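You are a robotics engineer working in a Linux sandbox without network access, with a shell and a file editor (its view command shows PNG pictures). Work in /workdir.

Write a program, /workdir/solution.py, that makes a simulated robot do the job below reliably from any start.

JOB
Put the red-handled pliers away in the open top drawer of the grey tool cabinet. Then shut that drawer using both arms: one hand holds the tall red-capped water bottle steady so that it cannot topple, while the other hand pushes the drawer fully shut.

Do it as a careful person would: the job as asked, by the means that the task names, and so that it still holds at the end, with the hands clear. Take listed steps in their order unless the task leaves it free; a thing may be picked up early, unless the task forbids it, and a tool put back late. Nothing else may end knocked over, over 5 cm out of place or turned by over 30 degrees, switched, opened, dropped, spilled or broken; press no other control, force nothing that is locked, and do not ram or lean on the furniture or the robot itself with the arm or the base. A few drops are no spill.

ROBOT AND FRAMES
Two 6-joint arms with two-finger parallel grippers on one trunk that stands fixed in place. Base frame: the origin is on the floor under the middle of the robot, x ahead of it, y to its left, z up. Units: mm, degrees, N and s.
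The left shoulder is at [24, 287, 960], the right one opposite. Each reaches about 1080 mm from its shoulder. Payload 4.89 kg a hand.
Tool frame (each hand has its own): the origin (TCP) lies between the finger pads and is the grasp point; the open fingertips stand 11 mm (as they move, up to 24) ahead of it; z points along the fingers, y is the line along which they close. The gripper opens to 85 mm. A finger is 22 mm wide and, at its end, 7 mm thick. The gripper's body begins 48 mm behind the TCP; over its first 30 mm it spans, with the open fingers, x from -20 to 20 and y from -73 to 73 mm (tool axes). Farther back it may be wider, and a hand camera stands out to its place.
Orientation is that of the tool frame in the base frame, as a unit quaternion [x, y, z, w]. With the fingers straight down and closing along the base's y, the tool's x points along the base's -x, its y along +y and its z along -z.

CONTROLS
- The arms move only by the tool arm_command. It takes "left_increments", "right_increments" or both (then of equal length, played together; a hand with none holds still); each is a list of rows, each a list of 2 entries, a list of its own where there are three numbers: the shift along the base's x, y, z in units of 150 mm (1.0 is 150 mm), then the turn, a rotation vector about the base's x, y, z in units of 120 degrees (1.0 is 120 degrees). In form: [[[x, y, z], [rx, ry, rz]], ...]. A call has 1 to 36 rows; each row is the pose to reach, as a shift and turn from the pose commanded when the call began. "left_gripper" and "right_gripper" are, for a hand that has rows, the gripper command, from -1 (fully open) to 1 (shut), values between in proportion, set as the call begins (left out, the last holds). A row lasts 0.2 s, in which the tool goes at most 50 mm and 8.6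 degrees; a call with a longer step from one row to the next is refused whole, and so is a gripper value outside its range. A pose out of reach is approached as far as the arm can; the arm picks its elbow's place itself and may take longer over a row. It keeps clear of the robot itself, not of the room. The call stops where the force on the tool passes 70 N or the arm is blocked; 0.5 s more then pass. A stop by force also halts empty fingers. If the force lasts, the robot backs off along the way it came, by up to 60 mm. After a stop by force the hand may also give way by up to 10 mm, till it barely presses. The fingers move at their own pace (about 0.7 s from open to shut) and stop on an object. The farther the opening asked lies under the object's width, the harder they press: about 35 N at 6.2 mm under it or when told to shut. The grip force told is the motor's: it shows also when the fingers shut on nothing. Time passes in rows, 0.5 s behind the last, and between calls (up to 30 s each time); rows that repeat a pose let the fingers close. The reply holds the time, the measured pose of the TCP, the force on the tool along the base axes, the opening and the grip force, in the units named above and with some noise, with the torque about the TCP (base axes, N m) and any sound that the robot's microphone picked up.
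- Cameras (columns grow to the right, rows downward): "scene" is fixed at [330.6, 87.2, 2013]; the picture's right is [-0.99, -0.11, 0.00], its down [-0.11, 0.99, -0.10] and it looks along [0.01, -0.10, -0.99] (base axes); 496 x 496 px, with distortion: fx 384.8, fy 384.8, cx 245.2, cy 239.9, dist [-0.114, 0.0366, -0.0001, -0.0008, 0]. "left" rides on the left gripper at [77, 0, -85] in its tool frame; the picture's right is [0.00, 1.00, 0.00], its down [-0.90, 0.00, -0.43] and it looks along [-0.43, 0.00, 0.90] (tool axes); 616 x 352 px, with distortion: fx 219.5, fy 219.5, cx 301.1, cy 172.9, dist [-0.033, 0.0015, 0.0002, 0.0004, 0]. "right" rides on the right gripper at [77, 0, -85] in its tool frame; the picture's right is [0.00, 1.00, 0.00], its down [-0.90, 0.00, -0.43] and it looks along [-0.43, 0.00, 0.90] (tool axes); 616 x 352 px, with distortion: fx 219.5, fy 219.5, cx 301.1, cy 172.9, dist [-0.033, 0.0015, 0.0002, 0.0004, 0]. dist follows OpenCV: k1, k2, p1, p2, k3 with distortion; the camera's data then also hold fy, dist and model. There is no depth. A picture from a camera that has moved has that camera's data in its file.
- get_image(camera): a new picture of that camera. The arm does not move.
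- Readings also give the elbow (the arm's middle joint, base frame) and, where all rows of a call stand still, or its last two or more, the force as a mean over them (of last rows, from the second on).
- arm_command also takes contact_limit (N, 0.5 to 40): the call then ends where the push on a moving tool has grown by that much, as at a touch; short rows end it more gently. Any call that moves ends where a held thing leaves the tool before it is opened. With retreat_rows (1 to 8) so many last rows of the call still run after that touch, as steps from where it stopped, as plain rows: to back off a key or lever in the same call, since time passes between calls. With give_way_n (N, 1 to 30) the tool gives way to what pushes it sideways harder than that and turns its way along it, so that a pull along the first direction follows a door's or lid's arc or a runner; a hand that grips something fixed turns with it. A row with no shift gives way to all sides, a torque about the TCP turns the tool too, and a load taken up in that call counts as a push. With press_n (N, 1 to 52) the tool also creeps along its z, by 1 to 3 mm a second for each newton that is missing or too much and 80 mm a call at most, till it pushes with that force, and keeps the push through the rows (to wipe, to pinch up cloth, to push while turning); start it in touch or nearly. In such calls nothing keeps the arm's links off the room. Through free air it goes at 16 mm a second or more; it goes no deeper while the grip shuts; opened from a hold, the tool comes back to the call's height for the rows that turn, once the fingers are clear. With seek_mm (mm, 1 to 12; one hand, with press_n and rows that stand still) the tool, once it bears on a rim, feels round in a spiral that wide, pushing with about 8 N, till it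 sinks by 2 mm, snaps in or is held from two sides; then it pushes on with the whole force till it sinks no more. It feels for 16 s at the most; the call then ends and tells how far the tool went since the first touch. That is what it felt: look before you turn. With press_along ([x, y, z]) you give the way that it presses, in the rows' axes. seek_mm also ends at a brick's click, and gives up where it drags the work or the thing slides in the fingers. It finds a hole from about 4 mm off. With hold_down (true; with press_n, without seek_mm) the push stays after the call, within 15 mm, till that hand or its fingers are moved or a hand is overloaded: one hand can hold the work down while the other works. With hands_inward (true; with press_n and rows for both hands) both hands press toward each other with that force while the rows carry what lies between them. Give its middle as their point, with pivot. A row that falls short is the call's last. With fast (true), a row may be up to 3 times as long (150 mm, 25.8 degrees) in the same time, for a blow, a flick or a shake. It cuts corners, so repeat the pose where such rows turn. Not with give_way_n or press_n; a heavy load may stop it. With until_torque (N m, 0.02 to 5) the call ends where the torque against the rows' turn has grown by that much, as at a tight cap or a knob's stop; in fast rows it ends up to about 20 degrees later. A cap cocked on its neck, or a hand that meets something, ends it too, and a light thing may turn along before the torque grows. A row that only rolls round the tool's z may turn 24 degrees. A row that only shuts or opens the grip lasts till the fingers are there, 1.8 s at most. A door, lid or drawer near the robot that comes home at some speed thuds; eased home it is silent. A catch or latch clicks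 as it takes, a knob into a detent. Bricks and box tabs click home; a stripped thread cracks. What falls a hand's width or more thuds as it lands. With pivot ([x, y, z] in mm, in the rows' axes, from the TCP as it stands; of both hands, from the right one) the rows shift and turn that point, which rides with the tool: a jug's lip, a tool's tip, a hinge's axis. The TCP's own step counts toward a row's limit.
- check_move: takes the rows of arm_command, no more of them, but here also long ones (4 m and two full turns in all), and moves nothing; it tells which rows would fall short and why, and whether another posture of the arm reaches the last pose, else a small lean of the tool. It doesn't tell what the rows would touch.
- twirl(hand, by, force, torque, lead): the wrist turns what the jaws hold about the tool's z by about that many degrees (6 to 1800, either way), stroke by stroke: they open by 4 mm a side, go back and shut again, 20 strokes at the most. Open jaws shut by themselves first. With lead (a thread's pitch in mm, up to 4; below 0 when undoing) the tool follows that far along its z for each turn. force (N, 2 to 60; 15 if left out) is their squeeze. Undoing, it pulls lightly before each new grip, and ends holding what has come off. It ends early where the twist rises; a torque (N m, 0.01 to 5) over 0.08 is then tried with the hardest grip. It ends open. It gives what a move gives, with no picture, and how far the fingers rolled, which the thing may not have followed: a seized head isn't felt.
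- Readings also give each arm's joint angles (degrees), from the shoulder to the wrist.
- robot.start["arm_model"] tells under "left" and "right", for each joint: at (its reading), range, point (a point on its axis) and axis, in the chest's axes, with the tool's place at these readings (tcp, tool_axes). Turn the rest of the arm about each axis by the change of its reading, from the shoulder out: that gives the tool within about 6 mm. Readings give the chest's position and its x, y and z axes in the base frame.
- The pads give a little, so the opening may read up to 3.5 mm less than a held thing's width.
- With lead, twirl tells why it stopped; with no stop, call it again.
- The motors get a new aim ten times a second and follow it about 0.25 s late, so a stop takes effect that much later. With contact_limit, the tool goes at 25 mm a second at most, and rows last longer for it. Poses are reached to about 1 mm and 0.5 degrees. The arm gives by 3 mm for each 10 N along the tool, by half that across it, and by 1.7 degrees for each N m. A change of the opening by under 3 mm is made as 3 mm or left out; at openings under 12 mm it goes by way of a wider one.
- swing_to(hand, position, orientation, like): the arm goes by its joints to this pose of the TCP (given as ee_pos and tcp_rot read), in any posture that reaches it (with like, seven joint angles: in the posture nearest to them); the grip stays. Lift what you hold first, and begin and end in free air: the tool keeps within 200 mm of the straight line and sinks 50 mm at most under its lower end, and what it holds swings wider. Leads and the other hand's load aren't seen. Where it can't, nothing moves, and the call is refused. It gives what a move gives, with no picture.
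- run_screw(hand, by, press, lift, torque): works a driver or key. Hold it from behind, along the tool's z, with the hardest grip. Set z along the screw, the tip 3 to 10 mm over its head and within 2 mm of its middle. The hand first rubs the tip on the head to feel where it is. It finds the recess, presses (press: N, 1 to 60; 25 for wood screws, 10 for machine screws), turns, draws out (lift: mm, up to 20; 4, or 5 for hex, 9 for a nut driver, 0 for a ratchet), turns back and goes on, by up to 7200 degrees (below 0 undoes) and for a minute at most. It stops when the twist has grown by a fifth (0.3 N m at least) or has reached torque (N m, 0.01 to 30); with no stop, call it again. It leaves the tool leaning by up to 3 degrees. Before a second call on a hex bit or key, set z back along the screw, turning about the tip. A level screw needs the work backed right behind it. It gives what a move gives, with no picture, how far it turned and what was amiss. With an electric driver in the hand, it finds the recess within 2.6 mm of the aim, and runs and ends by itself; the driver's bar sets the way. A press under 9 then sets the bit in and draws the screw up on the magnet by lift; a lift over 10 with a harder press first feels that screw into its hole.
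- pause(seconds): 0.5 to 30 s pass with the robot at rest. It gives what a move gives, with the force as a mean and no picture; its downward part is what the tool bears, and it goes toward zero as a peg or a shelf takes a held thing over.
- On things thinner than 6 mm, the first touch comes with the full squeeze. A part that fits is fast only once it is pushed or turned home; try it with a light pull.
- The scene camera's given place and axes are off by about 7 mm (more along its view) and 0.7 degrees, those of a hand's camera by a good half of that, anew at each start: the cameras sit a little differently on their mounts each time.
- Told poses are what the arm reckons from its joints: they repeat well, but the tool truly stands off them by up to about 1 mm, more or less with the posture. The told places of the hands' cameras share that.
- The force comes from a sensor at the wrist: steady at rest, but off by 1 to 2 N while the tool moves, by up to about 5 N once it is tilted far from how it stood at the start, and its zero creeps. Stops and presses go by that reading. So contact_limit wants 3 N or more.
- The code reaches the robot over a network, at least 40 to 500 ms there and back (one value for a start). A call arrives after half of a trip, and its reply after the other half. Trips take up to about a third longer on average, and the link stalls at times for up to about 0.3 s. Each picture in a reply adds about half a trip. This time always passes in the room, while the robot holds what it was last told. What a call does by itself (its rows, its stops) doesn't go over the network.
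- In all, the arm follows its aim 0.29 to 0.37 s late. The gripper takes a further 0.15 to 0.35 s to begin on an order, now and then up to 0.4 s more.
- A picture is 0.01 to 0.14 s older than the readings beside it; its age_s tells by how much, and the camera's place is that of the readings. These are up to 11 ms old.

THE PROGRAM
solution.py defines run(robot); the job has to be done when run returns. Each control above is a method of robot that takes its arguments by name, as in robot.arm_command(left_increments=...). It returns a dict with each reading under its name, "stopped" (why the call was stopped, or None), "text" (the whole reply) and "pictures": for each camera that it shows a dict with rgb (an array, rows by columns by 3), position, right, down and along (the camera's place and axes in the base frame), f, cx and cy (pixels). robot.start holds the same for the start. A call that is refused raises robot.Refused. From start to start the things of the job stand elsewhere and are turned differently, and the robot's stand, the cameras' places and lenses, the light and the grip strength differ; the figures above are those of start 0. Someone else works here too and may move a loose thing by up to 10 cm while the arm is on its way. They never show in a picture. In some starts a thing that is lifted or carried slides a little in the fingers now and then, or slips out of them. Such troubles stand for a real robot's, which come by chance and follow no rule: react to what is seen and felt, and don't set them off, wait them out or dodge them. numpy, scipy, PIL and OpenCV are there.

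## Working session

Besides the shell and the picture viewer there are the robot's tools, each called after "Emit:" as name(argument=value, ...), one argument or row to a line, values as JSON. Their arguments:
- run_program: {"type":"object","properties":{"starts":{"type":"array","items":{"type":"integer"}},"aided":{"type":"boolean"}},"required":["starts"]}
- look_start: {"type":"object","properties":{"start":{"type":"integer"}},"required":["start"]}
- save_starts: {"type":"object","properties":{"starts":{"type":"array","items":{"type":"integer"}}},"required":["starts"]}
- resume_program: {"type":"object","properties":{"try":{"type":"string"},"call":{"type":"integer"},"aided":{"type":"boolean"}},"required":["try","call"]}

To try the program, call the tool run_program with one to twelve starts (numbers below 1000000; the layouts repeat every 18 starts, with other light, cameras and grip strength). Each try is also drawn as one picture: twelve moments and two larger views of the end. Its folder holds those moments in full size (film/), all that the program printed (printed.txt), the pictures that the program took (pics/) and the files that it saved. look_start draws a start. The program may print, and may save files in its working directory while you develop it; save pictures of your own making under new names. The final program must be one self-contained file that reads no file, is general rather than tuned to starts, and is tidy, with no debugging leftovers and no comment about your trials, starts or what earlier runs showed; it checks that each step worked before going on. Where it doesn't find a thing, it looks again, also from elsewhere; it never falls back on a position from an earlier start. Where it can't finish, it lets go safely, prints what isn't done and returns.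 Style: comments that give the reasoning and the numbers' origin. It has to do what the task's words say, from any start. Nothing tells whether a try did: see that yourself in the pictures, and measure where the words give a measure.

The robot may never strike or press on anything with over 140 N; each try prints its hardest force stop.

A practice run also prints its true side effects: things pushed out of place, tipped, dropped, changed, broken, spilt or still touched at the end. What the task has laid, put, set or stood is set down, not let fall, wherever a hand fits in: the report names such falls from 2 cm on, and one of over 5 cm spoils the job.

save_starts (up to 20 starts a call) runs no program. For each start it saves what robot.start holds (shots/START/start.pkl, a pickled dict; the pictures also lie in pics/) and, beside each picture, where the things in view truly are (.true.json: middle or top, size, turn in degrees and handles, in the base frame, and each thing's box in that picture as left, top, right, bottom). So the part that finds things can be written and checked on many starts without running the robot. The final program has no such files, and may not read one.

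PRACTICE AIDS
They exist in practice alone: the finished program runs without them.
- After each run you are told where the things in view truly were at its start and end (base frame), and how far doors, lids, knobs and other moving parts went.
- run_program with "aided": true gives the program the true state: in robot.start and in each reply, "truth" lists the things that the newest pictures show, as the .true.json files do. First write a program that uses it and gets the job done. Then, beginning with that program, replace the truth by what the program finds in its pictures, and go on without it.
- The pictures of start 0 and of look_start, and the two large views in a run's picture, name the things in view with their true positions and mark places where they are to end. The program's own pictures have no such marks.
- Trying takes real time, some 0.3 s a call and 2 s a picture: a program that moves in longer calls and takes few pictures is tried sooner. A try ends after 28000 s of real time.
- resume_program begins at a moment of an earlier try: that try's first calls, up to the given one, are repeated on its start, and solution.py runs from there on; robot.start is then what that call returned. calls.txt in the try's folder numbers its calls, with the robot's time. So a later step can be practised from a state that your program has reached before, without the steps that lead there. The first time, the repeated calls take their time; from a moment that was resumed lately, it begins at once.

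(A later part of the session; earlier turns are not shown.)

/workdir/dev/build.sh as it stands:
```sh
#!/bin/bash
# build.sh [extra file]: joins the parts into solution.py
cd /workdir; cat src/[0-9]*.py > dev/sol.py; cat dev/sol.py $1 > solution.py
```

```bash
cd /workdir; cat src/50_drive.py src/60_job.py
```

```text
# ---------------------------------------------------------------------------------------------------------------
# Moving
# ---------------------------------------------------------------------------------------------------------------

SHIFT_UNIT, TURN_UNIT, MOST_ROWS = 150.0, rad(120), 36       # of arm_command
# Paces, as the shift and turn of each 0.2 s row: in free air, near things, down to a touch, and against a hard stop.
BRISK, GENTLE, CREEP, INCH = (32.0, rad(6)), (14.0, rad(3.5)), (4.0, rad(1.5)), (2.0, rad(1.5))


class Body:
    """The robot's controls in terms of poses in the base frame, and its newest readings."""

    def __init__(self, robot):
        self.robot, self.readings = robot, robot.start
        self.arms = {hand: Arm(hand, robot.start) for hand in HANDS}
        self.fixes = {camera: np.zeros(6) for camera in HANDS + ("scene",)}

    def pose(self, hand):
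        return (np.array(self.readings[f"{hand}_ee_pos"], float),
                Rotation.from_quat(self.readings[f"{hand}_tcp_rot"]).as_matrix())

    def joints(self, hand):
        return rad(np.delete(self.readings[f"{hand}_joint angles"], 2))     # the third reading is not a joint

    def width(self, hand):
        return self.readings[f"{hand}_width"]

    def look(self, camera):
        return View(camera, self.robot.get_image(camera=camera)["pictures"][camera], self.fixes[camera])

    def command(self, hand, rows, **options):
        """One arm_command; returns why it stopped early, or None."""
        try:
            self.readings = self.robot.arm_command(**{f"{hand}_increments": rows}, **options)
        except self.robot.Refused as refusal:
            return f"the move was refused ({refusal})"
        return self.readings["stopped"]

    def grip(self, hand, opening):
        """Send the fingers to an opening and wait till they rest; returns the opening that they reach."""
        still = [[0.0] * 3, [0.0] * 3]
        self.command(hand, [still], **{f"{hand}_gripper": float(np.clip(1 - 2 * opening / FULL_OPENING, -1, 1))})
        for _ in range(4):
            before = self.width(hand)
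            self.command(hand, [still])
            if abs(self.width(hand) - before) < 0.5:
                break
        return self.width(hand)

    def follow(self, hand, tcps, axes, pace, **options):
        """Go along a way of tool poses, which begins where the tool is; returns why it stopped early, or None."""
        turns = Rotation.from_matrix(axes)
        effort = np.maximum(norm(np.diff(tcps, axis=0)) / pace[0], (turns[1:] * turns[:-1].inv()).magnitude() / pace[1])
        marks = np.r_[0, np.cumsum(effort + 1e-6)]
        # The first and last rows are shorter, for a soft start and stop; the last is repeated to let the arm settle.
        count = int(np.ceil(marks[-1])) + 2
        lengths = np.minimum(1, np.minimum(np.arange(1, count + 1), np.arange(count, 0, -1)) / 3)
        times = np.minimum(np.r_[np.cumsum(lengths) / lengths.sum(), 1] * marks[-1], marks[-1])
        tcps = np.stack([np.interp(times, marks, column) for column in np.transpose(tcps)], -1)
        turns = Slerp(marks, turns)(times)
        for rows in np.array_split(np.arange(len(times)), -(-len(times) // MOST_ROWS)):
            tcp, now = self.pose(hand)
            shifts = (tcps[rows] - tcp) / SHIFT_UNIT
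            spins = (turns[rows] * Rotation.from_matrix(now).inv()).as_rotvec() / TURN_UNIT
            stopped = self.command(hand, np.stack([shifts, spins], 1).tolist(), **options)
            if stopped:
                return stopped
        # Pressing on something leaves the tool up to 10 mm short; more means that the pose was not reached.
        return "it fell short" if norm(self.pose(hand)[0] - tcps[-1]) > 12 else None

    def straight(self, hand, *tcps, axes=None, pace=GENTLE, **options):
        """Go straight from place to place; a turn to `axes` is made on the first stretch."""
        tcp, now = self.pose(hand)
        axes = now if axes is None else axes
        return self.follow(hand, np.array([tcp, *tcps]), np.array([now] + [axes] * len(tcps)), pace, **options)


# ---------------------------------------------------------------------------------------------------------------
# The job
# ---------------------------------------------------------------------------------------------------------------

# Where the hands wait while the cabinet is measured (x, distance from the middle, z, inward turn and lean in
# degrees): higher than the bottle, out of the scene camera's way, and near the middle, which keeps the elbows off a
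# wall that is not yet known. The later ones serve if the first does not.
STANCES = ((340, 240, 1290, 15, 25), (330, 160, 1300, 0, 15), (460, 240, 1350, 25, 15))
# Least scores that count as found. Other things reach about 0.4 as pliers, 0.7 as marker and 0.65 as cap.
PLIERS_SCORE, MARKER_SCORE, CAP_OVERLAP = 0.47, 0.72, 0.72
SIDE_POINTS = 20              # to fit on each side of the rim, of 72 in three views; under 15 fit by chance
TOUCH = 5.0                   # N: clear of the force sensor's 2 N of error
PRESS_DOWN = 9.0              # N: enough to level pliers that have tipped in the fingers
PUSH_LIMITS = (14.0, 30.0)    # N: the drawer runs at 4 N; the second limit is for a stiff spot
OVERRUN = 10.0                # how far to aim past a surface, to be sure to meet it although the arm gives


class Job:
    """The steps of the job. Each one checks its own result and raises Trouble when trying again is of no use."""

    def __init__(self, robot):
        self.body, self.world = Body(robot), World()
        self.planner = Planner(self.body.arms, self.world, self.body.joints)

    # Free moves

    def move(self, hand, *tcps, **options):
        """A straight move that is not meant to touch anything."""
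        stopped = self.body.straight(hand, *tcps, **options)
        if stopped:
            raise Trouble(f"the {hand} arm stopped: {stopped}")

    def travel(self, hand, tcp, axes):
        """Take an empty hand to a pose by a free way."""
        arm = self.body.arms[hand]
        goal = arm.joints(tcp, axes)
        if not np.allclose(goal, self.body.joints(hand), atol=rad(0.5)):
            way = self.planner.travel(hand, goal, self.body.width(hand))
            stopped = self.body.follow(hand, *arm.pose(way), BRISK)
            if stopped:
                raise Trouble(f"the {hand} arm stopped on its way: {stopped}")

    def park(self, hand, stance=STANCES[0]):
        x, y, z, turn, lean = stance
        side = self.body.arms[hand].side
        self.travel(hand, np.array([x, -side * y, z], float), tool_axes(side * rad(turn), rad(lean)))
        if self.body.width(hand) < FULL_OPENING - 1:
            self.body.grip(hand, FULL_OPENING)

    def raise_hands(self):
        """Straight up over the bottle's height: the one move that is safe before anything has been seen."""
        for hand in HANDS:
            self.move(hand, np.r_[self.body.pose(hand)[0][:2], STANCES[0][2]])

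    def stand_back(self):
        """Take the hands away from the work, each one if it has a free way."""
        for hand in HANDS:
            with suppress(Trouble):
                self.park(hand)

    # Looking

    def measure_cabinet(self):
        """Park both hands and fit the cabinet, its drawer and the cameras; returns the scene camera's view."""
        for stance in STANCES:
            for hand in HANDS:
                self.park(hand, stance)
            views = [self.body.look(camera) for camera in ("scene",) + HANDS]
            poses = [None] + [self.body.pose(hand) for hand in HANDS]
            cabinet = self.world.cabinet
            if not cabinet:
                views[0].fix[:] = 0
                for view, pose in zip(views[1:], poses[1:]):
                    view.fix[:] = np.r_[find_pads(view, *pose), 0, 0, 0]
                cabinet = find_cabinet(views[0])
            cabinet, drawer, fitting = fit_cabinet(views, poses, cabinet, find_drawer(views, cabinet))
            # The scene camera is only tied to the hands if both see more of the rim than one side's 24 points.
            if fitting.sum(0).min() >= SIDE_POINTS and min(fitting[0].sum(), fitting[1:].sum()) > 24:
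                self.world.cabinet, self.world.drawer = cabinet, max(drawer, 0.0)
                return views[0]
        raise Trouble("the cabinet was not found")

    def views(self):
        """Views for as long as more are asked for: the scene camera's, then closer ones from a hand held over
        each half of the drawer and of the top."""
        yield self.measure_cabinet()
        for u, v in product((-TOP_U - 110, -40), (150, -150)):
            spot = self.world.cabinet.to_base([u, v, 0])
            hand = min(HANDS, key=lambda name: norm(spot - self.body.arms[name].base))
            base = self.body.arms[hand].base
            heading = np.arctan2(spot[1] - base[1], spot[0] - base[0])
            # The camera looks ahead of the fingers; over the bottle's height the arm reaches out 640 mm with ease.
            tcp = np.r_[base[:2], 1270] + np.clip(norm((spot - base)[:2]) - 80, 380, 640) * unit(heading)
            self.park(OTHER[hand])
            try:
                self.travel(hand, tcp, tool_axes(heading, rad(10)))
            except NoWay:
                continue
            yield self.body.look(hand)

    def pliers_in(self, view):
        score, pliers = find_pliers(view, self.world)
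        return pliers if score > PLIERS_SCORE else None

    def marker_in(self, view, pliers):
        score, marker = find_marker(view, self.world, pliers)
        return marker if score > MARKER_SCORE else None

    def bottle_in(self, view, least=CAP_OVERLAP):
        overlap, bottle = find_bottle(view, self.world)
        return bottle if overlap > least else None

    def bottle_moved(self):
        """Whether the scene camera shows the bottle in a new place. It cannot tell while an arm hides the old one."""
        view = self.body.look("scene")
        sight = np.linspace(self.world.bottle.at(CAP_Z), view.eye(), 40)
        if any(rod_gap(sight, CAP_RADIUS, rod).min() < 0
               for hand in HANDS for rod in self.body.arms[hand].rods(self.body.joints(hand))):
            return False
        bottle = self.bottle_in(view)
        moved = bool(bottle) and bottle.apart(self.world.bottle) > 15
        if moved:
            self.world.bottle = bottle
        return moved

    def marker_moved(self, view, pliers):
        """Whether a view shows the marker where it was not known to lie; a cut-off view errs by up to 20 mm."""
        marker, known = self.marker_in(view, pliers), self.world.marker
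        moved = bool(marker) and (not known or marker.apart(known) > 20)
        if moved:
            self.world.marker = marker
        return moved

    def survey(self, with_pliers):
        """Find the bottle afresh and, if asked, the pliers and the marker beside them; returns the pliers."""
        bottle = pliers = None
        sightings = []
        for view in self.views():
            bottle = bottle or self.bottle_in(view)
            self.world.bottle = bottle or self.world.bottle
            seen = self.pliers_in(view) if with_pliers and not pliers else None
            if seen and seen.floor == MAT_Z:
                pliers = seen
                self.world.marker = self.marker_in(view, pliers) or self.world.marker
            elif seen:
                # From one side, pliers that hang on an edge can pass for lying in the drawer; from two they cannot.
                pliers = seen if any(seen.same(other, 15, rad(10)) for other in sightings) else None
                sightings.append(seen)
            if bottle and (pliers or not with_pliers):
                if view.camera != "scene":
                    self.park(view.camera)
                return pliers
        raise Trouble("the pliers were not found lying flat" if bottle else "the bottle was not found standing")

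    # The pliers

    def reach(self, grip, pliers):
        """Bring the open fingers down round the handles, steered by the hand's camera.

        Returns whether they got there, and the pliers as last seen. If something has moved or is in the way, the
        hand goes back up.
        """
        hand, body, planner = grip.hand, self.body, self.planner
        if grip.opening < FULL_OPENING:
            body.grip(hand, grip.opening)
        tcp, axes = grip.pose(pliers)
        self.travel(hand, planner.raised(hand, tcp, HOVER_HIGH), axes)
        for heights in ([HOVER_LOW], [HOVER_LOW, HOVER_FREE, 0]):
            if self.bottle_moved():
                break
            view = body.look(hand)
            expected, pliers = pliers, self.pliers_in(view)
            # Within these bounds the planned gaps still hold; beyond them the grip has to be planned anew.
            if not pliers or not pliers.same(expected, 12, rad(7)):
                break
            tcp, axes = grip.pose(pliers)
            if self.marker_moved(view, pliers) and not planner.has_room(hand, tcp, axes, grip.opening):
                break
            way = planner.descent(hand, tcp, heights)
            body.straight(hand, *way, axes=axes, contact_limit=TOUCH)
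            if norm(body.pose(hand)[0] - way[-1]) > 4:
                planner.failed.append(grip)
                break
        else:
            return True, pliers
        self.rise(hand, tcp)
        return False, pliers

    def rise(self, hand, tcp):
        """Back up the way that leads down to the grip pose `tcp`."""
        now = self.body.pose(hand)[0][2] - tcp[2]
        heights = [height for height in (HOVER_FREE, HOVER_LOW, HOVER_HIGH) if height > now + 2]
        if heights:
            self.move(hand, *self.planner.descent(hand, tcp, heights))

    def holding(self, grip):
        """Fingers that have lost the pliers, or have only one handle, close by 10 mm more at least."""
        return self.body.width(grip.hand) > grip.width - 7

    def take(self, grip, pliers):
        """Shut the fingers; returns whether they have the pliers at the planned place, else the hand goes back up."""
        hand, body = grip.hand, self.body
        body.grip(hand, 0)
        tcp = body.pose(hand)[0]
        # The shut fingers hide part of the pliers, so the picture only counts where it contradicts.
        seen = self.pliers_in(body.look(hand)) or pliers
        if self.holding(grip) and abs(seen.place.to_local(tcp)[0] - pliers.place.to_local(tcp)[0]) < 20:
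            return True
        self.planner.failed.append(grip)
        body.grip(hand, grip.opening)
        self.rise(hand, tcp)
        return False

    def drag(self, grip):
        """Draw the pliers to a place where they can be gripped firmly, and let go of them."""
        hand, body = grip.hand, self.body
        plan = self.planner.drag(grip, *body.pose(hand))
        if plan:
            _, way, axes = plan
            way[1:-1] += 3 * UP                               # so that the fingertips do not scrape the mat
            body.follow(hand, way, axes, GENTLE)
        body.grip(hand, grip.width + RELEASE)
        self.move(hand, *self.planner.descent(hand, body.pose(hand)[0], [HOVER_FREE, HOVER_LOW]))

    def lay(self, grip):
        """Lift the pliers, carry them into the drawer and set them down; returns whether they were held to the end.

        If the way is cut short, whatever the fingers still have is set down right under the hand.
        """
        hand, body, planner = grip.hand, self.body, self.planner
        taken_at, plan = body.pose(hand)[0], None
        stopped = body.straight(hand, *planner.descent(hand, taken_at, [HOVER_FREE, HOVER_LOW]))
        if not stopped and self.holding(grip):
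            plan = planner.carry(grip, *body.pose(hand))
        if plan:
            _, way, axes, end = plan
            stopped = body.follow(hand, way, axes, GENTLE) or body.straight(hand, end + 25 * UP)
        if stopped:
            body.grip(hand, 0)                                # lets the fingers come to rest on whatever is left
        if body.width(hand) > HANDLE_RADIUS:
            lowest = np.r_[body.pose(hand)[0][:2], FLOOR_Z + grip.tcp[2] - OVERRUN]
            body.straight(hand, lowest, pace=CREEP, contact_limit=PRESS_DOWN)
        held = self.holding(grip)
        if not held:
            print("The pliers slipped out of the fingers and fell; looking for them.")
        body.grip(hand, grip.width + RELEASE)
        if plan:
            tcp = body.pose(hand)[0]
            self.move(hand, np.r_[tcp[:2], max(tcp[2], way[0][2])])
        else:
            self.rise(hand, taken_at)
        return held

    def put_pliers_away(self):
        """Done when the pliers are seen flat on the drawer's floor. Each new attempt begins with a fresh look."""
        close_up = None
        for _ in range(12):
            pliers = self.survey(with_pliers=True)
            if pliers.floor == FLOOR_Z:
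                return
            # A hand's camera is the more exact, so its last sighting stands as long as the two roughly agree.
            if close_up and close_up.same(pliers, 30, rad(15)):
                pliers = close_up
            grip = self.planner.pick(pliers, firm=True) or self.planner.pick(pliers, firm=False)
            if not grip:
                raise Trouble("the pliers lie where no hand can take them")
            arrived, pliers = self.reach(grip, pliers)
            close_up = None if arrived else pliers
            if not arrived or not self.take(grip, pliers):
                continue
            if not grip.firm:
                self.drag(grip)
            elif self.lay(grip):
                # They were felt to touch down, so the view from the hand just over them is proof enough.
                pliers = self.pliers_in(self.body.look(grip.hand))
                if pliers and pliers.floor == FLOOR_Z:
                    return
        raise Trouble("the pliers could not be brought into the drawer")

    # The bottle and the drawer

    def hold(self, hand, axes):
        """Go in from HOLD_FAR, steered by the hand's camera, and grip the bottle; returns whether it is held."""
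        body, world = self.body, self.world
        # The open fingers pass the bottle with 4.5 mm to spare, so the aim is corrected twice on the way in.
        for distance in (HOLD_NEAR, HOLD_TIPS):
            seen = self.bottle_in(body.look(hand), least=0.55)      # the expected place vouches for the rest
            if not seen or seen.apart(world.bottle) > 15:
                return False
            world.bottle = seen
            self.move(hand, *self.planner.hold_way(axes, [distance]), axes=axes)
        if self.bottle_moved():
            return False
        tcp, = self.planner.hold_way(axes, [HOLD_SHORT])
        body.straight(hand, tcp, contact_limit=3.5)                 # the lightest touch that the sensor can tell
        if norm(body.pose(hand)[0] - tcp) > 5:
            return False
        body.grip(hand, BOTTLE_WIDTH - 10)
        return self.holding_bottle(hand)

    def holding_bottle(self, hand):
        """The pads give by up to 3.5 mm; on nothing, the fingers would close 10 mm under the bottle's width."""
        return abs(self.body.width(hand) - (BOTTLE_WIDTH - 1.5)) < 4.5

    def release(self, hand, back):
        """Open the hand at the bottle and back it out the way it came, till it is abreast of the place `back`."""
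        if self.body.width(hand) < FULL_OPENING - 1:
            self.body.grip(hand, FULL_OPENING)
        tcp, axes = self.body.pose(hand)
        forward = unit(np.arctan2(axes[1, 2], axes[0, 2]))
        self.move(hand, tcp + dot(back - tcp, forward) * forward)

    def push(self, hand, holder):
        """Ease the drawer home with the shut fingers; returns whether it was felt to stop at its shut place."""
        body, inward = self.body, unit(self.world.cabinet.yaw)
        cost, start, home, axes = self.planner.push(hand)
        if not np.isfinite(cost):
            raise Trouble(f"the {hand} hand cannot reach the drawer's pull")
        body.grip(hand, 0)
        self.travel(hand, start + PUSH_DROP * UP, axes)
        shut = False
        if not body.straight(hand, start, contact_limit=TOUCH) and self.holding_bottle(holder):
            for limit in PUSH_LIMITS:
                # The last millimetres are taken slowly, so that the force stays small when the drawer meets its stop.
                if dot(home - body.pose(hand)[0], inward) > 10:
                    body.straight(hand, home - 4 * inward, contact_limit=limit)
                body.straight(hand, home + OVERRUN * inward, pace=INCH, contact_limit=limit)
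                short = dot(home - body.pose(hand)[0], inward)
                shut = abs(short) < 5                 # the cabinet's place is known to 2 mm, the fingers' lead too
                if shut or short < 0:
                    break
            self.move(hand, body.pose(hand)[0] - PUSH_RUN_UP * inward)
        self.move(hand, np.r_[body.pose(hand)[0][:2], start[2] + PUSH_DROP])
        if shut:
            self.world.drawer = 0.0
        return shut

    def shut_drawer(self):
        """Done when the drawer was felt to shut and, with both hands away, is seen in and the bottle upright."""
        felt_shut = False
        for _ in range(5):
            self.survey(with_pliers=False)
            # The pictures show that the drawer has stayed in; the last millimetres can only be judged by touch.
            if felt_shut and self.world.drawer < INSIDE_SHOWS:
                return
            holder, axes = self.planner.hold_and_push()
            before, = self.planner.hold_way(axes, [HOLD_FAR])
            self.travel(holder, before, axes)
            try:
                felt_shut = self.hold(holder, axes) and self.push(OTHER[holder], holder)
            finally:
                self.release(holder, before)
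        raise Trouble("the drawer did not go fully shut")


def run(robot):
    job = Job(robot)
    steps = [("putting the pliers into the drawer", job.put_pliers_away), ("shutting the drawer", job.shut_drawer)]
    try:
        job.raise_hands()
        while steps:
            steps[0][1]()
            steps.pop(0)
        print("Done: the pliers are in the drawer, and it was shut while the bottle was held.")
    except Trouble as trouble:
        job.stand_back()
        print(f"Not done: {' and '.join(name for name, _ in steps)}, because {trouble}.")
```

```bash
cd /workdir; cat dev/tdrag.py; cat /tmp/dbg.py; cat dev/ed.py; cat dev/unused.py; nproc
```

```text
import sys,time,os
os.environ['OMP_NUM_THREADS']='1'
from tstress import *
from tcarry import nominal
def close_case(k):
    """pliers put anywhere near the bottle, up to touching"""
    i=k%18; r=np.random.default_rng(k); s,w,pl=truth(i)
    for _ in range(5000):
        c=w.bottle.at(0)+r.uniform(60,150)*unit(r.uniform(0,7)); yaw=r.uniform(0,7); c=c+47*unit(yaw)
        P=Pliers(Place(c[0],c[1],yaw),MAT_Z,rad(r.choice([0,0,15,28])))
        pts=both_halves(np.r_[np.c_[HANDLE_X,HANDLE_Y],[(0,5),(20,-5),(40,0)]],P.spread); pts=P.place.to_base(np.c_[pts,0*pts[:,0]+968])
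        if (np.abs(w.cabinet.to_local(pts)[:,:2])>(TOP_U-20,TOP_V-20)).any() or norm(pts-w.bottle.at(968)).min()<38+8+2: continue
        if norm(c-pl.to_base([0,0,0]))>170: continue
        e=w.marker.to_base([[-58,0,969],[58,0,969]])
        if rod_gap(pts,8,(e[0],e[1],10)).min()<3: continue
        return s,w,P
    return nominal(i)
def one(k):
    s,w,pl=nominal(-k-1) if k<0 else close_case(k) if k>=1000 else sample_case(k); arms={h:Arm(h,s) for h in HANDS}; Q=park(arms); P=Planner(arms,w,lambda h:Q[h])
    log=[]; tmax=0
    for n in range(4):
        t=time.process_time(); g=P.pick(pl,True) or P.pick(pl,False); tmax=max(tmax,time.process_time()-t)
        if not g: return k,'NOGRIP' if not P.grips(pl,False) else 'NOMOVE',round(tmax,1),log
        tcp,ax=g.pose(pl)
        try: P.travel(g.hand,arms[g.hand].joints(P.raised(g.hand,tcp,HOVER_HIGH),ax),g.opening)
        except Trouble: return k,'NOWAY',round(tmax,1),log
        z=g.axes[:,2]; d=(g.hand,int(g.along),int(np.degrees(np.arcsin(np.hypot(z[0],z[1])))),int(np.degrees(g.skew)))
        if g.firm:
            c=P.carry(g,P.raised(g.hand,tcp,HOVER_LOW),ax); log.append(d+('carry',round(float(c[0]),1) if c else None))
            return k,'ok',round(tmax,1),log
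        c,way,wa=P.drag(g,tcp,ax); log.append(d+('drag',int(norm(way[-1]-way[0])),round(float(c),1)))
        o=way[-1]+wa[-1]@((np.zeros(3)-g.tcp)@g.axes); pl=Pliers(Place(o[0],o[1],g.yaw(wa[-1])+0.3*g.skew),MAT_Z,0.)
    return k,'LOOP',round(tmax,1),log
if __name__=='__main__':
    ks=eval(sys.argv[1])
    with Pool(2) as p: R=p.map(one,ks,1)
    for r in R:
        if r[1]!='ok' or (len(r[3])>1 and len(sys.argv)>2) or len(r[3])>2: print(r[0],r[0]%18,*r[1:])
    print(len(R),'ok',sum(r[1]=='ok' for r in R),'with drag',sum(r[1]=='ok' and len(r[3])>1 for r in R),'t max/mean',max(r[2] for r in R),np.mean([r[2] for r in R]))
import sys; sys.path.insert(0,'/workdir/dev')
from tdrag import *
np.set_printoptions(precision=0,suppress=True,linewidth=160)
for k in map(int,sys.argv[1:]):
    s,w,pl=close_case(k) if k>=1000 else sample_case(k); arms={h:Arm(h,s) for h in HANDS}; Q=park(arms); P=Planner(arms,w,lambda h:Q[h])
    G=P.grips(pl,False); L=w.cabinet.to_local
    print(k,'pliers',L(pl.place.to_base([-48,0,0])),'yaw',round(np.degrees(wrap(pl.place.yaw-w.cabinet.yaw))),'spread',round(np.degrees(pl.spread)),'bottle',L(w.bottle.at(0)),'marker',L(w.marker.at(0)),'bases',L(arms['left'].base),L(arms['right'].base),len(G),'sweep ok',sum(P.sweeps_clear(g,pl) for c,g in G))
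    for c,g in G[:2]:
        tcp,ax=g.pose(pl); q=arms[g.hand].joints(tcp,ax)
        print('   ',round(c,1),g.hand,g.along,round(np.degrees(g.skew)),np.degrees(q),P.gaps(g.hand,q[None],g.width+14,load=g.load()),P.gaps(g.hand,q[None],g.width+14))
def sub(path, old, new):
    path='/workdir/src/'+path; s=open(path).read(); assert s.count(old)==1,(path,old[:60],s.count(old)); open(path,'w').write(s.replace(old,new))
def between(path,a,b,new):
    path='/workdir/src/'+path; s=open(path).read(); assert s.count(a)==1,(a,s.count(a)); i=s.index(a); j=s.index(b,i) if b else len(s); open(path,'w').write(s[:i]+new+s[j:])
import ast,re,collections
s=open('/workdir/solution.py').read(); t=ast.parse(s)
loads=collections.Counter(n.id for n in ast.walk(t) if isinstance(n,ast.Name) and isinstance(n.ctx,ast.Load))
attrs=collections.Counter(n.attr for n in ast.walk(t) if isinstance(n,ast.Attribute) and isinstance(n.ctx,ast.Load))
for n in ast.walk(t):
    if isinstance(n,(ast.FunctionDef,ast.ClassDef)) and not loads[n.name] and not attrs[n.name]: print('unused def',n.name)
    if isinstance(n,ast.alias) and not loads[n.asname or n.name]: print('unused import',n.name)
for n in t.body:
    if isinstance(n,ast.Assign):
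        for m in ast.walk(n):
            if isinstance(m,ast.Name) and isinstance(m.ctx,ast.Store) and not loads[m.id]: print('unused const',m.id)
for f in ast.walk(t):
    if isinstance(f,ast.FunctionDef):
        L={n.id for n in ast.walk(f) if isinstance(n,ast.Name) and isinstance(n.ctx,ast.Load)}
        S={n.id for n in ast.walk(f) if isinstance(n,ast.Name) and isinstance(n.ctx,ast.Store)}|{a.arg for a in f.args.args}
        if S-L-{'_','self'}: print('unused in',f.name,S-L-{'_','self'})
import builtins
D={n.id for n in ast.walk(t) if isinstance(n,ast.Name) and isinstance(n.ctx,ast.Store)}|{n.name for n in ast.walk(t) if isinstance(n,(ast.FunctionDef,ast.ClassDef,ast.ExceptHandler))}|{n.arg for n in ast.walk(t) if isinstance(n,ast.arg)}|{n.asname or n.name for n in ast.walk(t) if isinstance(n,ast.alias)}|set(dir(builtins))
print('undefined',set(loads)-D)
2
```

```bash
cd /workdir/dev; ./build.sh; time python /tmp/dbg.py 59 86 94 41 68; cat tstress.py | head -60
```

```text
59 pliers [-63. 184.   0.] yaw -93 spread 0 bottle [-123. -100.    0.] marker [ 21. 110.   0.] bases [-1040.  -110.   960.] [-446. -704.  960.] 131 sweep ok 131
    11.7 left -34.0 -30 [  28.   70.   24.  136.  117. -149.] [[-0. 31. 48. 39. 48.]] [[ 6. 31. 48. 39. 48.]]
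    11.8 left -40.0 -30 [  27.   70.   23.  135.  116. -149.] [[ 0. 31. 53. 38. 48.]] [[ 6. 31. 53. 38. 48.]]
86 pliers [ 22. 183.   0.] yaw 97 spread 0 bottle [  38. -109.    0.] marker [141. 170.   0.] bases [-990. -110.  960.] [-396. -704.  960.] 2 sweep ok 2
    35.9 right 12.0 -50 [ 17.  67.  30. 144. 104.   8.] [[-0. 10. 13. 71. 70.]] [[ 5. 10. 13. 91. 70.]]
    36.3 right 12.0 -50 [ 18.  68.  28. 142. 106.   6.] [[ 0. 10. 22. 71. 63.]] [[ 4. 10. 22. 92. 63.]]
94 pliers [-79. 212.   0.] yaw -60 spread 0 bottle [-16.  26.   0.] marker [ -9. 260.   0.] bases [-989.  -60.  960.] [-395. -654.  960.] 418 sweep ok 418
    3.4 left -48.0 10 [10. 65. 23. 96. 51. 97.] [[-0. 28. 68. 25. 95.]] [[  6.  35. 135.  25.  95.]]
    3.5 left -40.0 10 [11. 65. 22. 96. 51. 98.] [[ 0. 28. 68. 22. 95.]] [[  6.  35. 127.  22.  95.]]
41 pliers [-33. 211.   0.] yaw 27 spread 28 bottle [-123. -100.    0.] marker [ 21. 110.   0.] bases [-1040.  -110.   960.] [-446. -704.  960.] 0 sweep ok 0
68 pliers [ 23. 207.   0.] yaw 60 spread 28 bottle [  38. -109.    0.] marker [141. 170.   0.] bases [-990. -110.  960.] [-396. -704.  960.] 0 sweep ok 0
import sys,time,pickle,os
os.environ['OMP_NUM_THREADS']='1'
from tplan import *
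from multiprocessing import Pool
def sample_case(k):
    i=k%18; r=np.random.default_rng(k); s,w,pl=truth(i); o=pl.to_base([41,-3.5,0])
    for _ in range(500):
        c=Place(o[0],o[1],pl.yaw).to_base([-47,0,0])+r.uniform(30,100)*unit(r.uniform(0,7)); yaw=pl.yaw+rad(r.uniform(-65,65))
        c=c+47*unit(yaw); P=Pliers(Place(c[0],c[1],yaw),MAT_Z,rad(r.choice([0,0,15,28])))
        pts=both_halves(np.r_[np.c_[HANDLE_X,HANDLE_Y],[(0,5),(20,-5),(40,0)]],P.spread); pts=P.place.to_base(np.c_[pts,0*pts[:,0]+968])
        L=w.cabinet.to_local(pts)
        if (np.abs(L[:,:2])>(TOP_U-25,TOP_V-25)).any(): continue
        if norm(pts-w.bottle.at(968)).min()<38+8+15: continue
        e=w.marker.to_base([[-58,0,969],[58,0,969]])
        if rod_gap(pts,8,(e[0],e[1],10)).min()<10: continue
        return s,w,P
def one(k):
    s,w,pl=sample_case(k); arms={h:Arm(h,s) for h in HANDS}; Q=park(arms); P=Planner(arms,w,lambda h:Q[h])
    t=time.time(); g=P.pick(pl); t=time.time()-t
    c=pl.place.to_base([-48,0,0]); info=(k,k%18,'reach',[int(norm((c-arms[h].base)[:2])) for h in HANDS],'bottle',int(norm(c-w.bottle.at(0))),'marker',int(norm(c-w.marker.at(0))),'spread',int(np.degrees(pl.spread)),'%.1f'%t)
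    if not g: return ('NOGRIP' if not P.grips(pl) else 'NOCARRY',)+info
    tcp,ax=g.pose(pl)
    try: P.travel(g.hand,arms[g.hand].joints(P.raised(g.hand,tcp,HOVER_HIGH),ax),g.opening)
    except Trouble: return ('NOWAY',)+info
    return ('ok',)+info
if __name__=='__main__':
    ks=eval(sys.argv[1])
    with Pool(2) as p: R=p.map(one,ks,1)
    for r in R:
        if r[0]!='ok': print(*r)
    print(len(R),sum(r[0]=='ok' for r in R),'max t',max(float(r[-1]) for r in R),'mean t',np.mean([float(r[-1]) for r in R]))
real	0m1.296s
user	0m1.242s
sys	0m0.052s
```

```bash
cd /workdir; cat src/40_see.py
```

```text
# ---------------------------------------------------------------------------------------------------------------
# Seeing
# ---------------------------------------------------------------------------------------------------------------

ALL_YAWS = rad(np.arange(0, 360, 4))       # half a step moves the far end of a handle by under its radius


class View:
    """One picture. `fix` corrects the camera's stated place: a shift and a turn in the camera's own axes."""

    def __init__(self, camera, picture, fix):
        self.camera, self.picture, self.fix = camera, picture, fix
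        self.axes = Rotation.from_matrix([picture["right"], picture["down"], picture["along"]]).as_matrix()
        self.rgb = cv2.GaussianBlur(np.asarray(picture["rgb"], np.float32), (0, 0), 0.6)
        self.grey = self.rgb.mean(-1)
        self.black = np.percentile(self.grey, 8)           # the mat and the drawer fill more than that share
        r, g, b = np.moveaxis(self.rgb, -1, 0)
        # Red plastic has 0.6 to 0.7 of its red in excess, wood and colour casts under 0.2.
        self.red = np.clip(((r - np.maximum(g, b)) / (r + 25) - 0.22) / 0.25, 0, 1)
        # Paint, steel and paper are at least three times as bright as the mat, whatever the exposure.
        self.pale = np.clip((self.rgb.min(-1) - 1.6 * self.black - 14) / (1.2 * self.black + 12), 0, 1)

    def eye(self):
        return np.asarray(self.picture["position"]) + self.fix[:3] @ self.axes

    def pixels(self, points, fix=None):
        """(column, row) of points in the base frame; far outside the picture for those behind the camera."""
        fix, picture = self.fix if fix is None else fix, self.picture
        local = ((points - picture["position"]) @ self.axes.T - fix[:3]) @ Rotation.from_rotvec(fix[3:]).as_matrix()
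        depth = np.maximum(local[..., 2], 1e-3)
        x, y = np.clip(local[..., 0] / depth, -9, 9), np.clip(local[..., 1] / depth, -9, 9)
        k1, k2, p1, p2, k3 = picture["dist"]
        r2 = x * x + y * y
        scale = 1 + r2 * (k1 + r2 * (k2 + r2 * k3))
        x, y = x * scale + 2 * p1 * x * y + p2 * (r2 + 2 * x * x), y * scale + p1 * (r2 + 2 * y * y) + 2 * p2 * x * y
        return np.stack([picture["f"] * x + picture["cx"], picture["fy"] * y + picture["cy"]], -1)

    def on_level(self, pixel, z):
        """Where the ray through a pixel meets the height z; None if it does not, or too flatly to tell."""
        picture = self.picture
        lens = np.array([[picture["f"], 0, picture["cx"]], [0, picture["fy"], picture["cy"]], [0, 0, 1]])
        x, y = cv2.undistortPoints(np.array([[pixel]], float), lens, np.asarray(picture["dist"], float))[0, 0]
        ray = Rotation.from_rotvec(self.fix[3:]).apply([x, y, 1]) @ self.axes
        rise = z - self.eye()[2]
        return self.eye() + ray * rise / ray[2] if ray[2] * np.sign(rise) > 0.08 * norm(ray) else None


def sample(image, pixels, outside=0.0):
    """Interpolated values of an image at an array of pixels."""
    return map_coordinates(image, [pixels[..., 1], pixels[..., 0]], order=1, cval=outside)


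def search(view, frame, z, u_range, v_range, step, yaws, pattern):
    """Where on a level, within a rectangle of `frame`, a flat pattern fits best: (score, Place).

    The pattern is a list of (image, points, weight); the score is the weighted sum of the images' means there.
    """
    pad = int(max(norm(points).max() for _, points, _ in pattern) / step) + 1
    us, vs = (np.arange(low - pad * step, high + pad * step, step) for low, high in (u_range, v_range))
    pixels = view.pixels(frame.to_base(np.stack(np.broadcast_arrays(us[:, None], vs, z), -1)))
    levels = {id(image): cv2.GaussianBlur(sample(image, pixels), (0, 0), 0.7) for image, _, _ in pattern}
    best = (-np.inf, None)
    for yaw, turn in zip(yaws, about(2, yaws)[:, :2, :2]):
        kernels = {key: np.zeros((2 * pad + 1, 2 * pad + 1), np.float32) for key in levels}
        for image, points, weight in pattern:
            cells = np.round(points @ turn.T / step).astype(int) + pad
            np.add.at(kernels[id(image)], tuple(cells.T), weight / len(points))
        score = sum(cv2.matchTemplate(levels[key], kernels[key], cv2.TM_CCORR) for key in levels)
        i, j = np.unravel_index(np.argmax(score), score.shape)
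        if score[i, j] > best[0]:
            best = (score[i, j], Place(*frame.to_base([us[i + pad], vs[j + pad], 0])[:2], frame.yaw + yaw))
    return best


def outline(half_u, half_v, step=8.0):
    """Points round a rectangle."""
    us, vs = np.arange(-half_u, half_u, step), np.arange(-half_v, half_v, step)
    side = np.r_[np.c_[us, np.full(len(us), -half_v)], np.c_[np.full(len(vs), half_u), vs]]
    return np.r_[side, -side]


def find_cabinet(view):
    """The top's place, roughly, as a dark rectangle in a pale rim. Its drawer faces the robot."""
    rim = cv2.dilate(view.pale, np.ones((5, 5)))
    inner = np.concatenate([outline(TOP_U - inset, TOP_V - inset, 16) for inset in (28, 45, 100, 170)])
    pattern = [(rim, outline(TOP_U - RIM / 2, TOP_V - RIM / 2), 1.0), (view.pale, inner, -1.5)]
    return search(view, Place(0, 0), RIM_Z, (450, 1150), (-550, 550), 6.0, rad(np.arange(-80, 81, 2.5)), pattern)[1]


def find_drawer(views, cabinet):
    """How far the drawer stands out, to a few mm: its front and pull are a pale band, and all behind it is dark."""
    us = np.arange(PULL_OUT - DRAWER_TRAVEL - 10, FRONT_IN + 10, 2.0)
    points = np.stack(np.broadcast_arrays(us[:, None], np.linspace(-PULL_V + 30, PULL_V - 30, 27), FRONT_Z), -1)
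    pale = np.mean([sample(view.pale, view.pixels(cabinet.to_base(points)), 0.5).mean(1) for view in views], 0) - 0.5

    def score(out):
        band = (us > PULL_OUT - out) & (us < FRONT_IN - out)
        inside = (us > FRONT_IN - out) & (us < -TOP_U)
        return pale[band].sum() - pale[inside].sum()
    return max(np.arange(0.0, DRAWER_TRAVEL, 2), key=score)


def pliers_pattern(view):
    """One half of the pliers: a red sleeve with nothing red round it, and pale steel on a dark ground.

    Each entry is (image, points, weight, height). The sleeve's sides show at its middle height; its ends and the
    steel show at their top, which matters when the camera looks flatly along the pliers.
    """
    def handle(xs, offsets):
        xs, offsets = grid(xs, offsets)
        return np.c_[xs, np.interp(xs, HANDLE_X, HANDLE_Y) + offsets]
    rear, front = HANDLE_X[[0, -1]]
    sleeve = np.arange(rear + 4, front - 2, 7)
    steel = [(-26, 11), (-20, 9), (-8, 5), (0, 7), (8, -6), (16, -8), (24, -7), (32, -6), (JAW_X - 4, -4)]
    ground = [(-22, 19), (0, 20), (12, -20), (24, -19), (36, -16), (JAW_X + 5, -4), (JAW_X + 9, -4)]
    # The sleeve's ends are small, but they alone fix the place along the pliers, so they get a weight of their own.
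    return [(view.red, handle(sleeve, [-4, 0, 4]), 0.55, HANDLE_RADIUS),
            (view.red, handle(sleeve, [-11.5, 11.5]), -0.55, HANDLE_RADIUS),
            (view.red, handle([rear + 3, front - 3], [-3, 0, 3]), 0.15, STEEL_TOP),
            (view.red, np.r_[handle([rear - 3, front + 3], [-3, 0, 3]), steel], -0.35, STEEL_TOP),
            (view.pale, steel, 0.3, STEEL_TOP), (view.pale, ground, -0.3, STEEL_TOP)]


def find_pliers(view, world):
    """The pliers on the top or in the drawer: (score up to 1, Pliers)."""
    half = pliers_pattern(view)

    def misfit(values, floor):
        """Values are x, y, yaw and spread. What lies outside the picture does not count, up to a half."""
        place, total = Place(*values[:3]), 0.0
        for image, points, weight, height in half:
            points = np.insert(both_halves(points, values[3]), 2, floor + height, 1)
            seen = sample(image, view.pixels(place.to_base(points)), np.nan)
            total -= weight * np.nansum(seen) / max(np.sum(~np.isnan(seen)), len(seen) / 2)
        return total

    areas = [(MAT_Z, (-TOP_U, TOP_U), (-TOP_V, TOP_V))]
    if world.drawer > INSIDE_SHOWS:
        areas.append((FLOOR_Z, (FRONT_IN - world.drawer, -TOP_U + 40), (-DRAWER_V, DRAWER_V)))
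    starts = []
    for (floor, us, vs), spread in product(areas, rad([0, 9, 18, 27])):
        pattern = [(image, both_halves(points, spread), weight) for image, points, weight, _ in half]
        score, place = search(view, world.cabinet, floor + HANDLE_RADIUS, us, vs, 3.0, ALL_YAWS, pattern)
        starts.append((score, np.array([place.x, place.y, place.yaw, spread]), floor))
    fits = []
    for _, values, floor in sorted(starts, key=lambda start: -start[0])[:3]:
        simplex = values + np.r_[np.zeros((1, 4)), np.diag([3, 3, 0.04, 0.06])]
        fit = minimize(misfit, values, (floor,), "Nelder-Mead",
                       options={"initial_simplex": simplex, "xatol": 0.1, "fatol": 1e-3})
        fits.append((-fit.fun, Pliers(Place(*fit.x[:3]), floor, max(fit.x[3], 0.0))))
    return max(fits, key=lambda fit: fit[0])


def find_marker(view, world, pliers):
    """The marker pen, 135 mm long with a red cap and a white barrel, on the dark mat: (score up to 1, Place).

    A handle and the jaws of the pliers look much like it, so the pliers are blanked out.
    """
    def along(first, last, *offsets):
        return np.array(list(product(np.arange(first, last, 6.0), offsets)))
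    rest = np.ones_like(view.red)
    corners = both_halves([(HANDLE_X[0] - 5, 32), (HANDLE_X[3], 32), (JAW_X + 5, -12)], pliers.spread)
    corners = view.pixels(pliers.place.to_base(np.insert(corners, 2, pliers.floor + HANDLE_RADIUS, 1)))
    cv2.fillConvexPoly(rest, cv2.convexHull(np.round(corners).astype(np.int32)), 0)
    red, pale = view.red * rest, view.pale * rest
    pattern = [(red, along(24, 64, -3, 3), 0.5), (pale, along(-54, 14, -3, 3), 0.5),
               (np.maximum(red, pale), along(-60, 64, -17, 17), -0.8)]
    return search(view, world.cabinet, MAT_Z + 9, (-TOP_U, TOP_U), (-TOP_V, TOP_V), 2.5, ALL_YAWS, pattern)


def find_bottle(view, world):
    """The upright bottle, by the red patch that best matches its cap's outline: (overlap up to 1, Place)."""
    ring = CAP_RADIUS * unit(np.linspace(0, 2 * np.pi, 24, endpoint=False))

    def drawn(centre):
        """The cap as it would show; seen from below, the neck covers its underside."""
        top, bottom = (np.round(16 * view.pixels(centre + ring + rise * UP)).astype(np.int32)
                       for rise in (CAP_HEIGHT / 2, -CAP_HEIGHT / 2))
        mask = cv2.fillConvexPoly(np.zeros(view.red.shape, np.uint8), cv2.convexHull(np.r_[top, bottom]), 1, shift=4)
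        return cv2.fillConvexPoly(mask, bottom, int(view.eye()[2] > CAP_Z), shift=4) > 0

    def on_top(pixel):
        centre = view.on_level(pixel, CAP_Z)
        inside = centre is not None and np.all(np.abs(world.cabinet.to_local(centre)[:2]) < (TOP_U, TOP_V))
        return centre if inside else None

    # Closing the mask fills the highlights on the cap's ribs.
    red = cv2.morphologyEx((view.red > 0.4).astype(np.uint8), cv2.MORPH_CLOSE, np.ones((3, 5)))
    _, labels, stats, middles = cv2.connectedComponentsWithStats(red)
    best = (0.0, None)
    for patch in np.flatnonzero(stats[1:, cv2.CC_STAT_AREA] > 25) + 1:
        centre = on_top(middles[patch])
        # In perspective the outline's middle is not the picture of the cap's middle; two rounds settle that.
        for _ in range(2):
            shown = np.argwhere(drawn(centre))[:, ::-1] if centre is not None else ()
            centre = on_top(view.pixels(centre) + middles[patch] - shown.mean(0)) if len(shown) else None
        if centre is not None:
            model, seen = drawn(centre), labels == patch
            overlap = np.sum(model & seen) / np.sum(model | seen)
            if overlap > best[0]:
                best = (overlap, Place(*centre[:2]))
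    return best


def spaced(a, b, count, toward):
    """Points along an edge, the edge's direction, and the direction to its brighter side (zero if not known)."""
    a, b = np.array(a, float), np.array(b, float)
    return np.stack(np.broadcast_arrays(np.linspace(a, b, count), (b - a) / norm(b - a), toward), 1)


# The open pads' edges in tool axes: the pale strip on the camera's side, and the rubber face's other three edges.
PAD_EDGES = np.concatenate([spaced(np.multiply(a, [1, s, 1]), np.multiply(b, [1, s, 1]), count, [0, s * bright, 0])
                            for s in (-1, 1) for a, b, count, bright in (
    ((11, 43.6, -24), (11, 43.6, 5), 10, 1), ((11, 50, -24), (11, 50, 5), 8, 0),
    ((11, 45, -26.5), (11, 48.5, -26.5), 4, 0), ((10, 45, 9), (10, 48.5, 9), 4, 0),
    ((-11, 42.5, -18), (-11, 42.5, 5), 8, 0), ((-6, 42.5, 10.5), (6, 42.5, 10.5), 5, 0))])


def cabinet_edges(eye):
    """Dark-to-pale edges in the cabinet's frame, and each point's side: 0 to 3 on the rim, 4 on the drawer's front.

    The mat ends at the foot of the rim where the eye sees the rim's inner face, else behind the rim's top.
    """
    edges = []
    for axis, sign in product((0, 1), (-1, 1)):
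        half = np.array([TOP_U, TOP_V, 0]) - RIM
        outward, along = sign * np.eye(3)[axis], np.eye(3)[1 - axis]
        middle = outward * half[axis] + UP * (MAT_Z + 3 if dot(eye, outward) < half[axis] else RIM_Z)
        reach = along * (half[1 - axis] - 25)
        edges.append(spaced(middle - reach, middle + reach, 24, outward))
    edges.append(spaced((FRONT_IN, -250, FRONT_Z), (FRONT_IN, 250, FRONT_Z), 16, [-1, 0, 0]))
    return np.concatenate(edges), np.repeat(np.arange(5), [len(edge) for edge in edges])


def across(view, edges):
    """Pixels of edge points given in the base frame, and the edges' normals there, toward the brighter side."""
    pixels = view.pixels(edges[:, 0])
    tangent = view.pixels(edges[:, 0] + edges[:, 1]) - pixels
    normal = tangent[:, ::-1] * [1, -1] / np.maximum(norm(tangent), 1e-9)[:, None]
    return pixels, normal * np.where(dot(normal, view.pixels(edges[:, 0] + edges[:, 2]) - pixels) < 0, -1, 1)[:, None]


def steps_at(view, pixels, normal, signed):
    """The rise in brightness across edges; the root evens out dark and bright parts. NaN outside the picture."""
    root = np.sqrt(view.grey + 4)
    rise = sample(root, pixels + normal, np.nan) - sample(root, pixels - normal, np.nan)
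    return np.where(signed, rise, np.abs(rise))


def snap(view, edges, reach, dark_side=False):
    """The clearest edge within `reach` pixels of each edge point: (found, its pixel, its normal)."""
    pixels, normal = across(view, edges)
    offsets = np.arange(-reach, reach + 0.1, 0.25)
    probes = pixels[:, None] + offsets[:, None] * normal[:, None]
    rise = steps_at(view, probes, normal[:, None], edges[:, 2].any(1)[:, None])
    inside = ~np.isnan(rise).any(1)
    rise = np.nan_to_num(rise)
    if dark_side:
        rise *= 1 - np.maximum(sample(view.pale, probes - 2.5 * normal[:, None]),
                               sample(view.pale, probes - 5 * normal[:, None]))
    best = np.argmax(rise * (1 - 0.3 * (offsets / reach) ** 2), 1)
    rows = np.arange(len(edges))
    return inside & (rise[rows, best] > 0.7) & (np.abs(offsets[best]) < reach), probes[rows, best], normal


def moved_edges(edges, axes, origin):
    return np.concatenate([edges[:, :1] @ axes.T + origin, edges[:, 1:] @ axes.T], 1)


def find_pads(view, tcp, axes):
    """The shift of a hand camera that lays the model of the open pads on their picture; tried in 1 mm steps."""
    edges = moved_edges(PAD_EDGES, axes, tcp)
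    normal = across(view, edges)[1]
    shifts = np.stack(grid(np.arange(-11, 12.0), np.arange(-11, 12.0), np.arange(-24, 25.0)), -1)
    pixels = view.pixels(edges[:, 0] - (shifts @ view.axes)[:, None], np.zeros(6))
    rise = np.nan_to_num(steps_at(view, pixels, normal, edges[:, 2].any(1)))
    return shifts[np.argmax(np.clip(rise, -1.5, 1.5).mean(1))]


def fit_cabinet(views, poses, cabinet, drawer):
    """Fit the cabinet's place, the drawer and each camera's fix to the edges in the views, all at once.

    The pads tie a hand camera to its tool, whose pose is good to 1 mm; the rim ties the scene camera to those.
    `poses` holds the tool's pose for each hand view. The views' fixes are changed in place.
    Returns the cabinet's place, the drawer, and for each view how many points fit on each side of the rim.
    """
    cameras = sorted({view.camera for view in views})
    fixes = {view.camera: view.fix for view in views}
    # Spread of a camera's error: mostly along its view, and for a hand camera a good half of the scene camera's.
    spread = np.concatenate([np.r_[6, 6, 14, rad([0.5] * 3)] * (1 if name == "scene" else 0.55) for name in cameras])
    guess = np.r_[cabinet.x, cabinet.y, cabinet.yaw, drawer, np.concatenate([fixes[name] for name in cameras])]

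    def placed(edges, sides, values):
        edges = edges.copy()
        edges[sides == 4, 0, 0] -= values[3]
        return moved_edges(edges, about(2, values[2]), [values[0], values[1], 0])

    def misses(values, view, points, pixels, normal):
        return dot(view.pixels(points, values[4 + 6 * cameras.index(view.camera):][:6]) - pixels, normal)

    for reach in (14, 8, 4, 3):
        rims, pads = [], []
        for view, pose in zip(views, poses):
            edges, sides = cabinet_edges(Place(*guess[:3]).to_local(view.eye()))
            found, pixels, normal = snap(view, placed(edges, sides, guess), reach, dark_side=True)
            found &= (sides < 4) | (drawer > INSIDE_SHOWS)
            rims.append((view, edges[found], sides[found], pixels[found], normal[found]))
            if pose:
                edges = moved_edges(PAD_EDGES, pose[1], pose[0])
                found, pixels, normal = snap(view, edges, 2)
                pads.append((view, edges[found, 0], pixels[found], normal[found]))

        def rim_misses(values):
            return [misses(values, view, placed(edges, sides, values)[:, 0], *seen)
                    for view, edges, sides, *seen in rims]

        def residuals(values):
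            # Points that miss by much more than their usual scatter belong to something else and fade out.
            def faded(miss, scatter):
                return np.sign(miss) * np.sqrt(np.log1p((miss / scatter) ** 2))
            return np.concatenate([0.5 * faded(miss, reach / 3) for miss in rim_misses(values)]
                                  + [faded(misses(values, *pad), 0.7) for pad in pads]
                                  + [values[4:] / spread, [(values[3] - drawer) / 20]])
        guess = least_squares(residuals, guess, x_scale=np.r_[5, 5, 0.01, 5, spread], max_nfev=25).x
        for i, name in enumerate(cameras):
            fixes[name][:] = guess[4 + 6 * i:][:6]
    fitting = [sides[np.abs(miss) < 1.5] for (_, _, sides, *_), miss in zip(rims, rim_misses(guess))]
    return Place(*guess[:3]), guess[3], np.array([np.bincount(sides, minlength=5)[:4] for sides in fitting])
```

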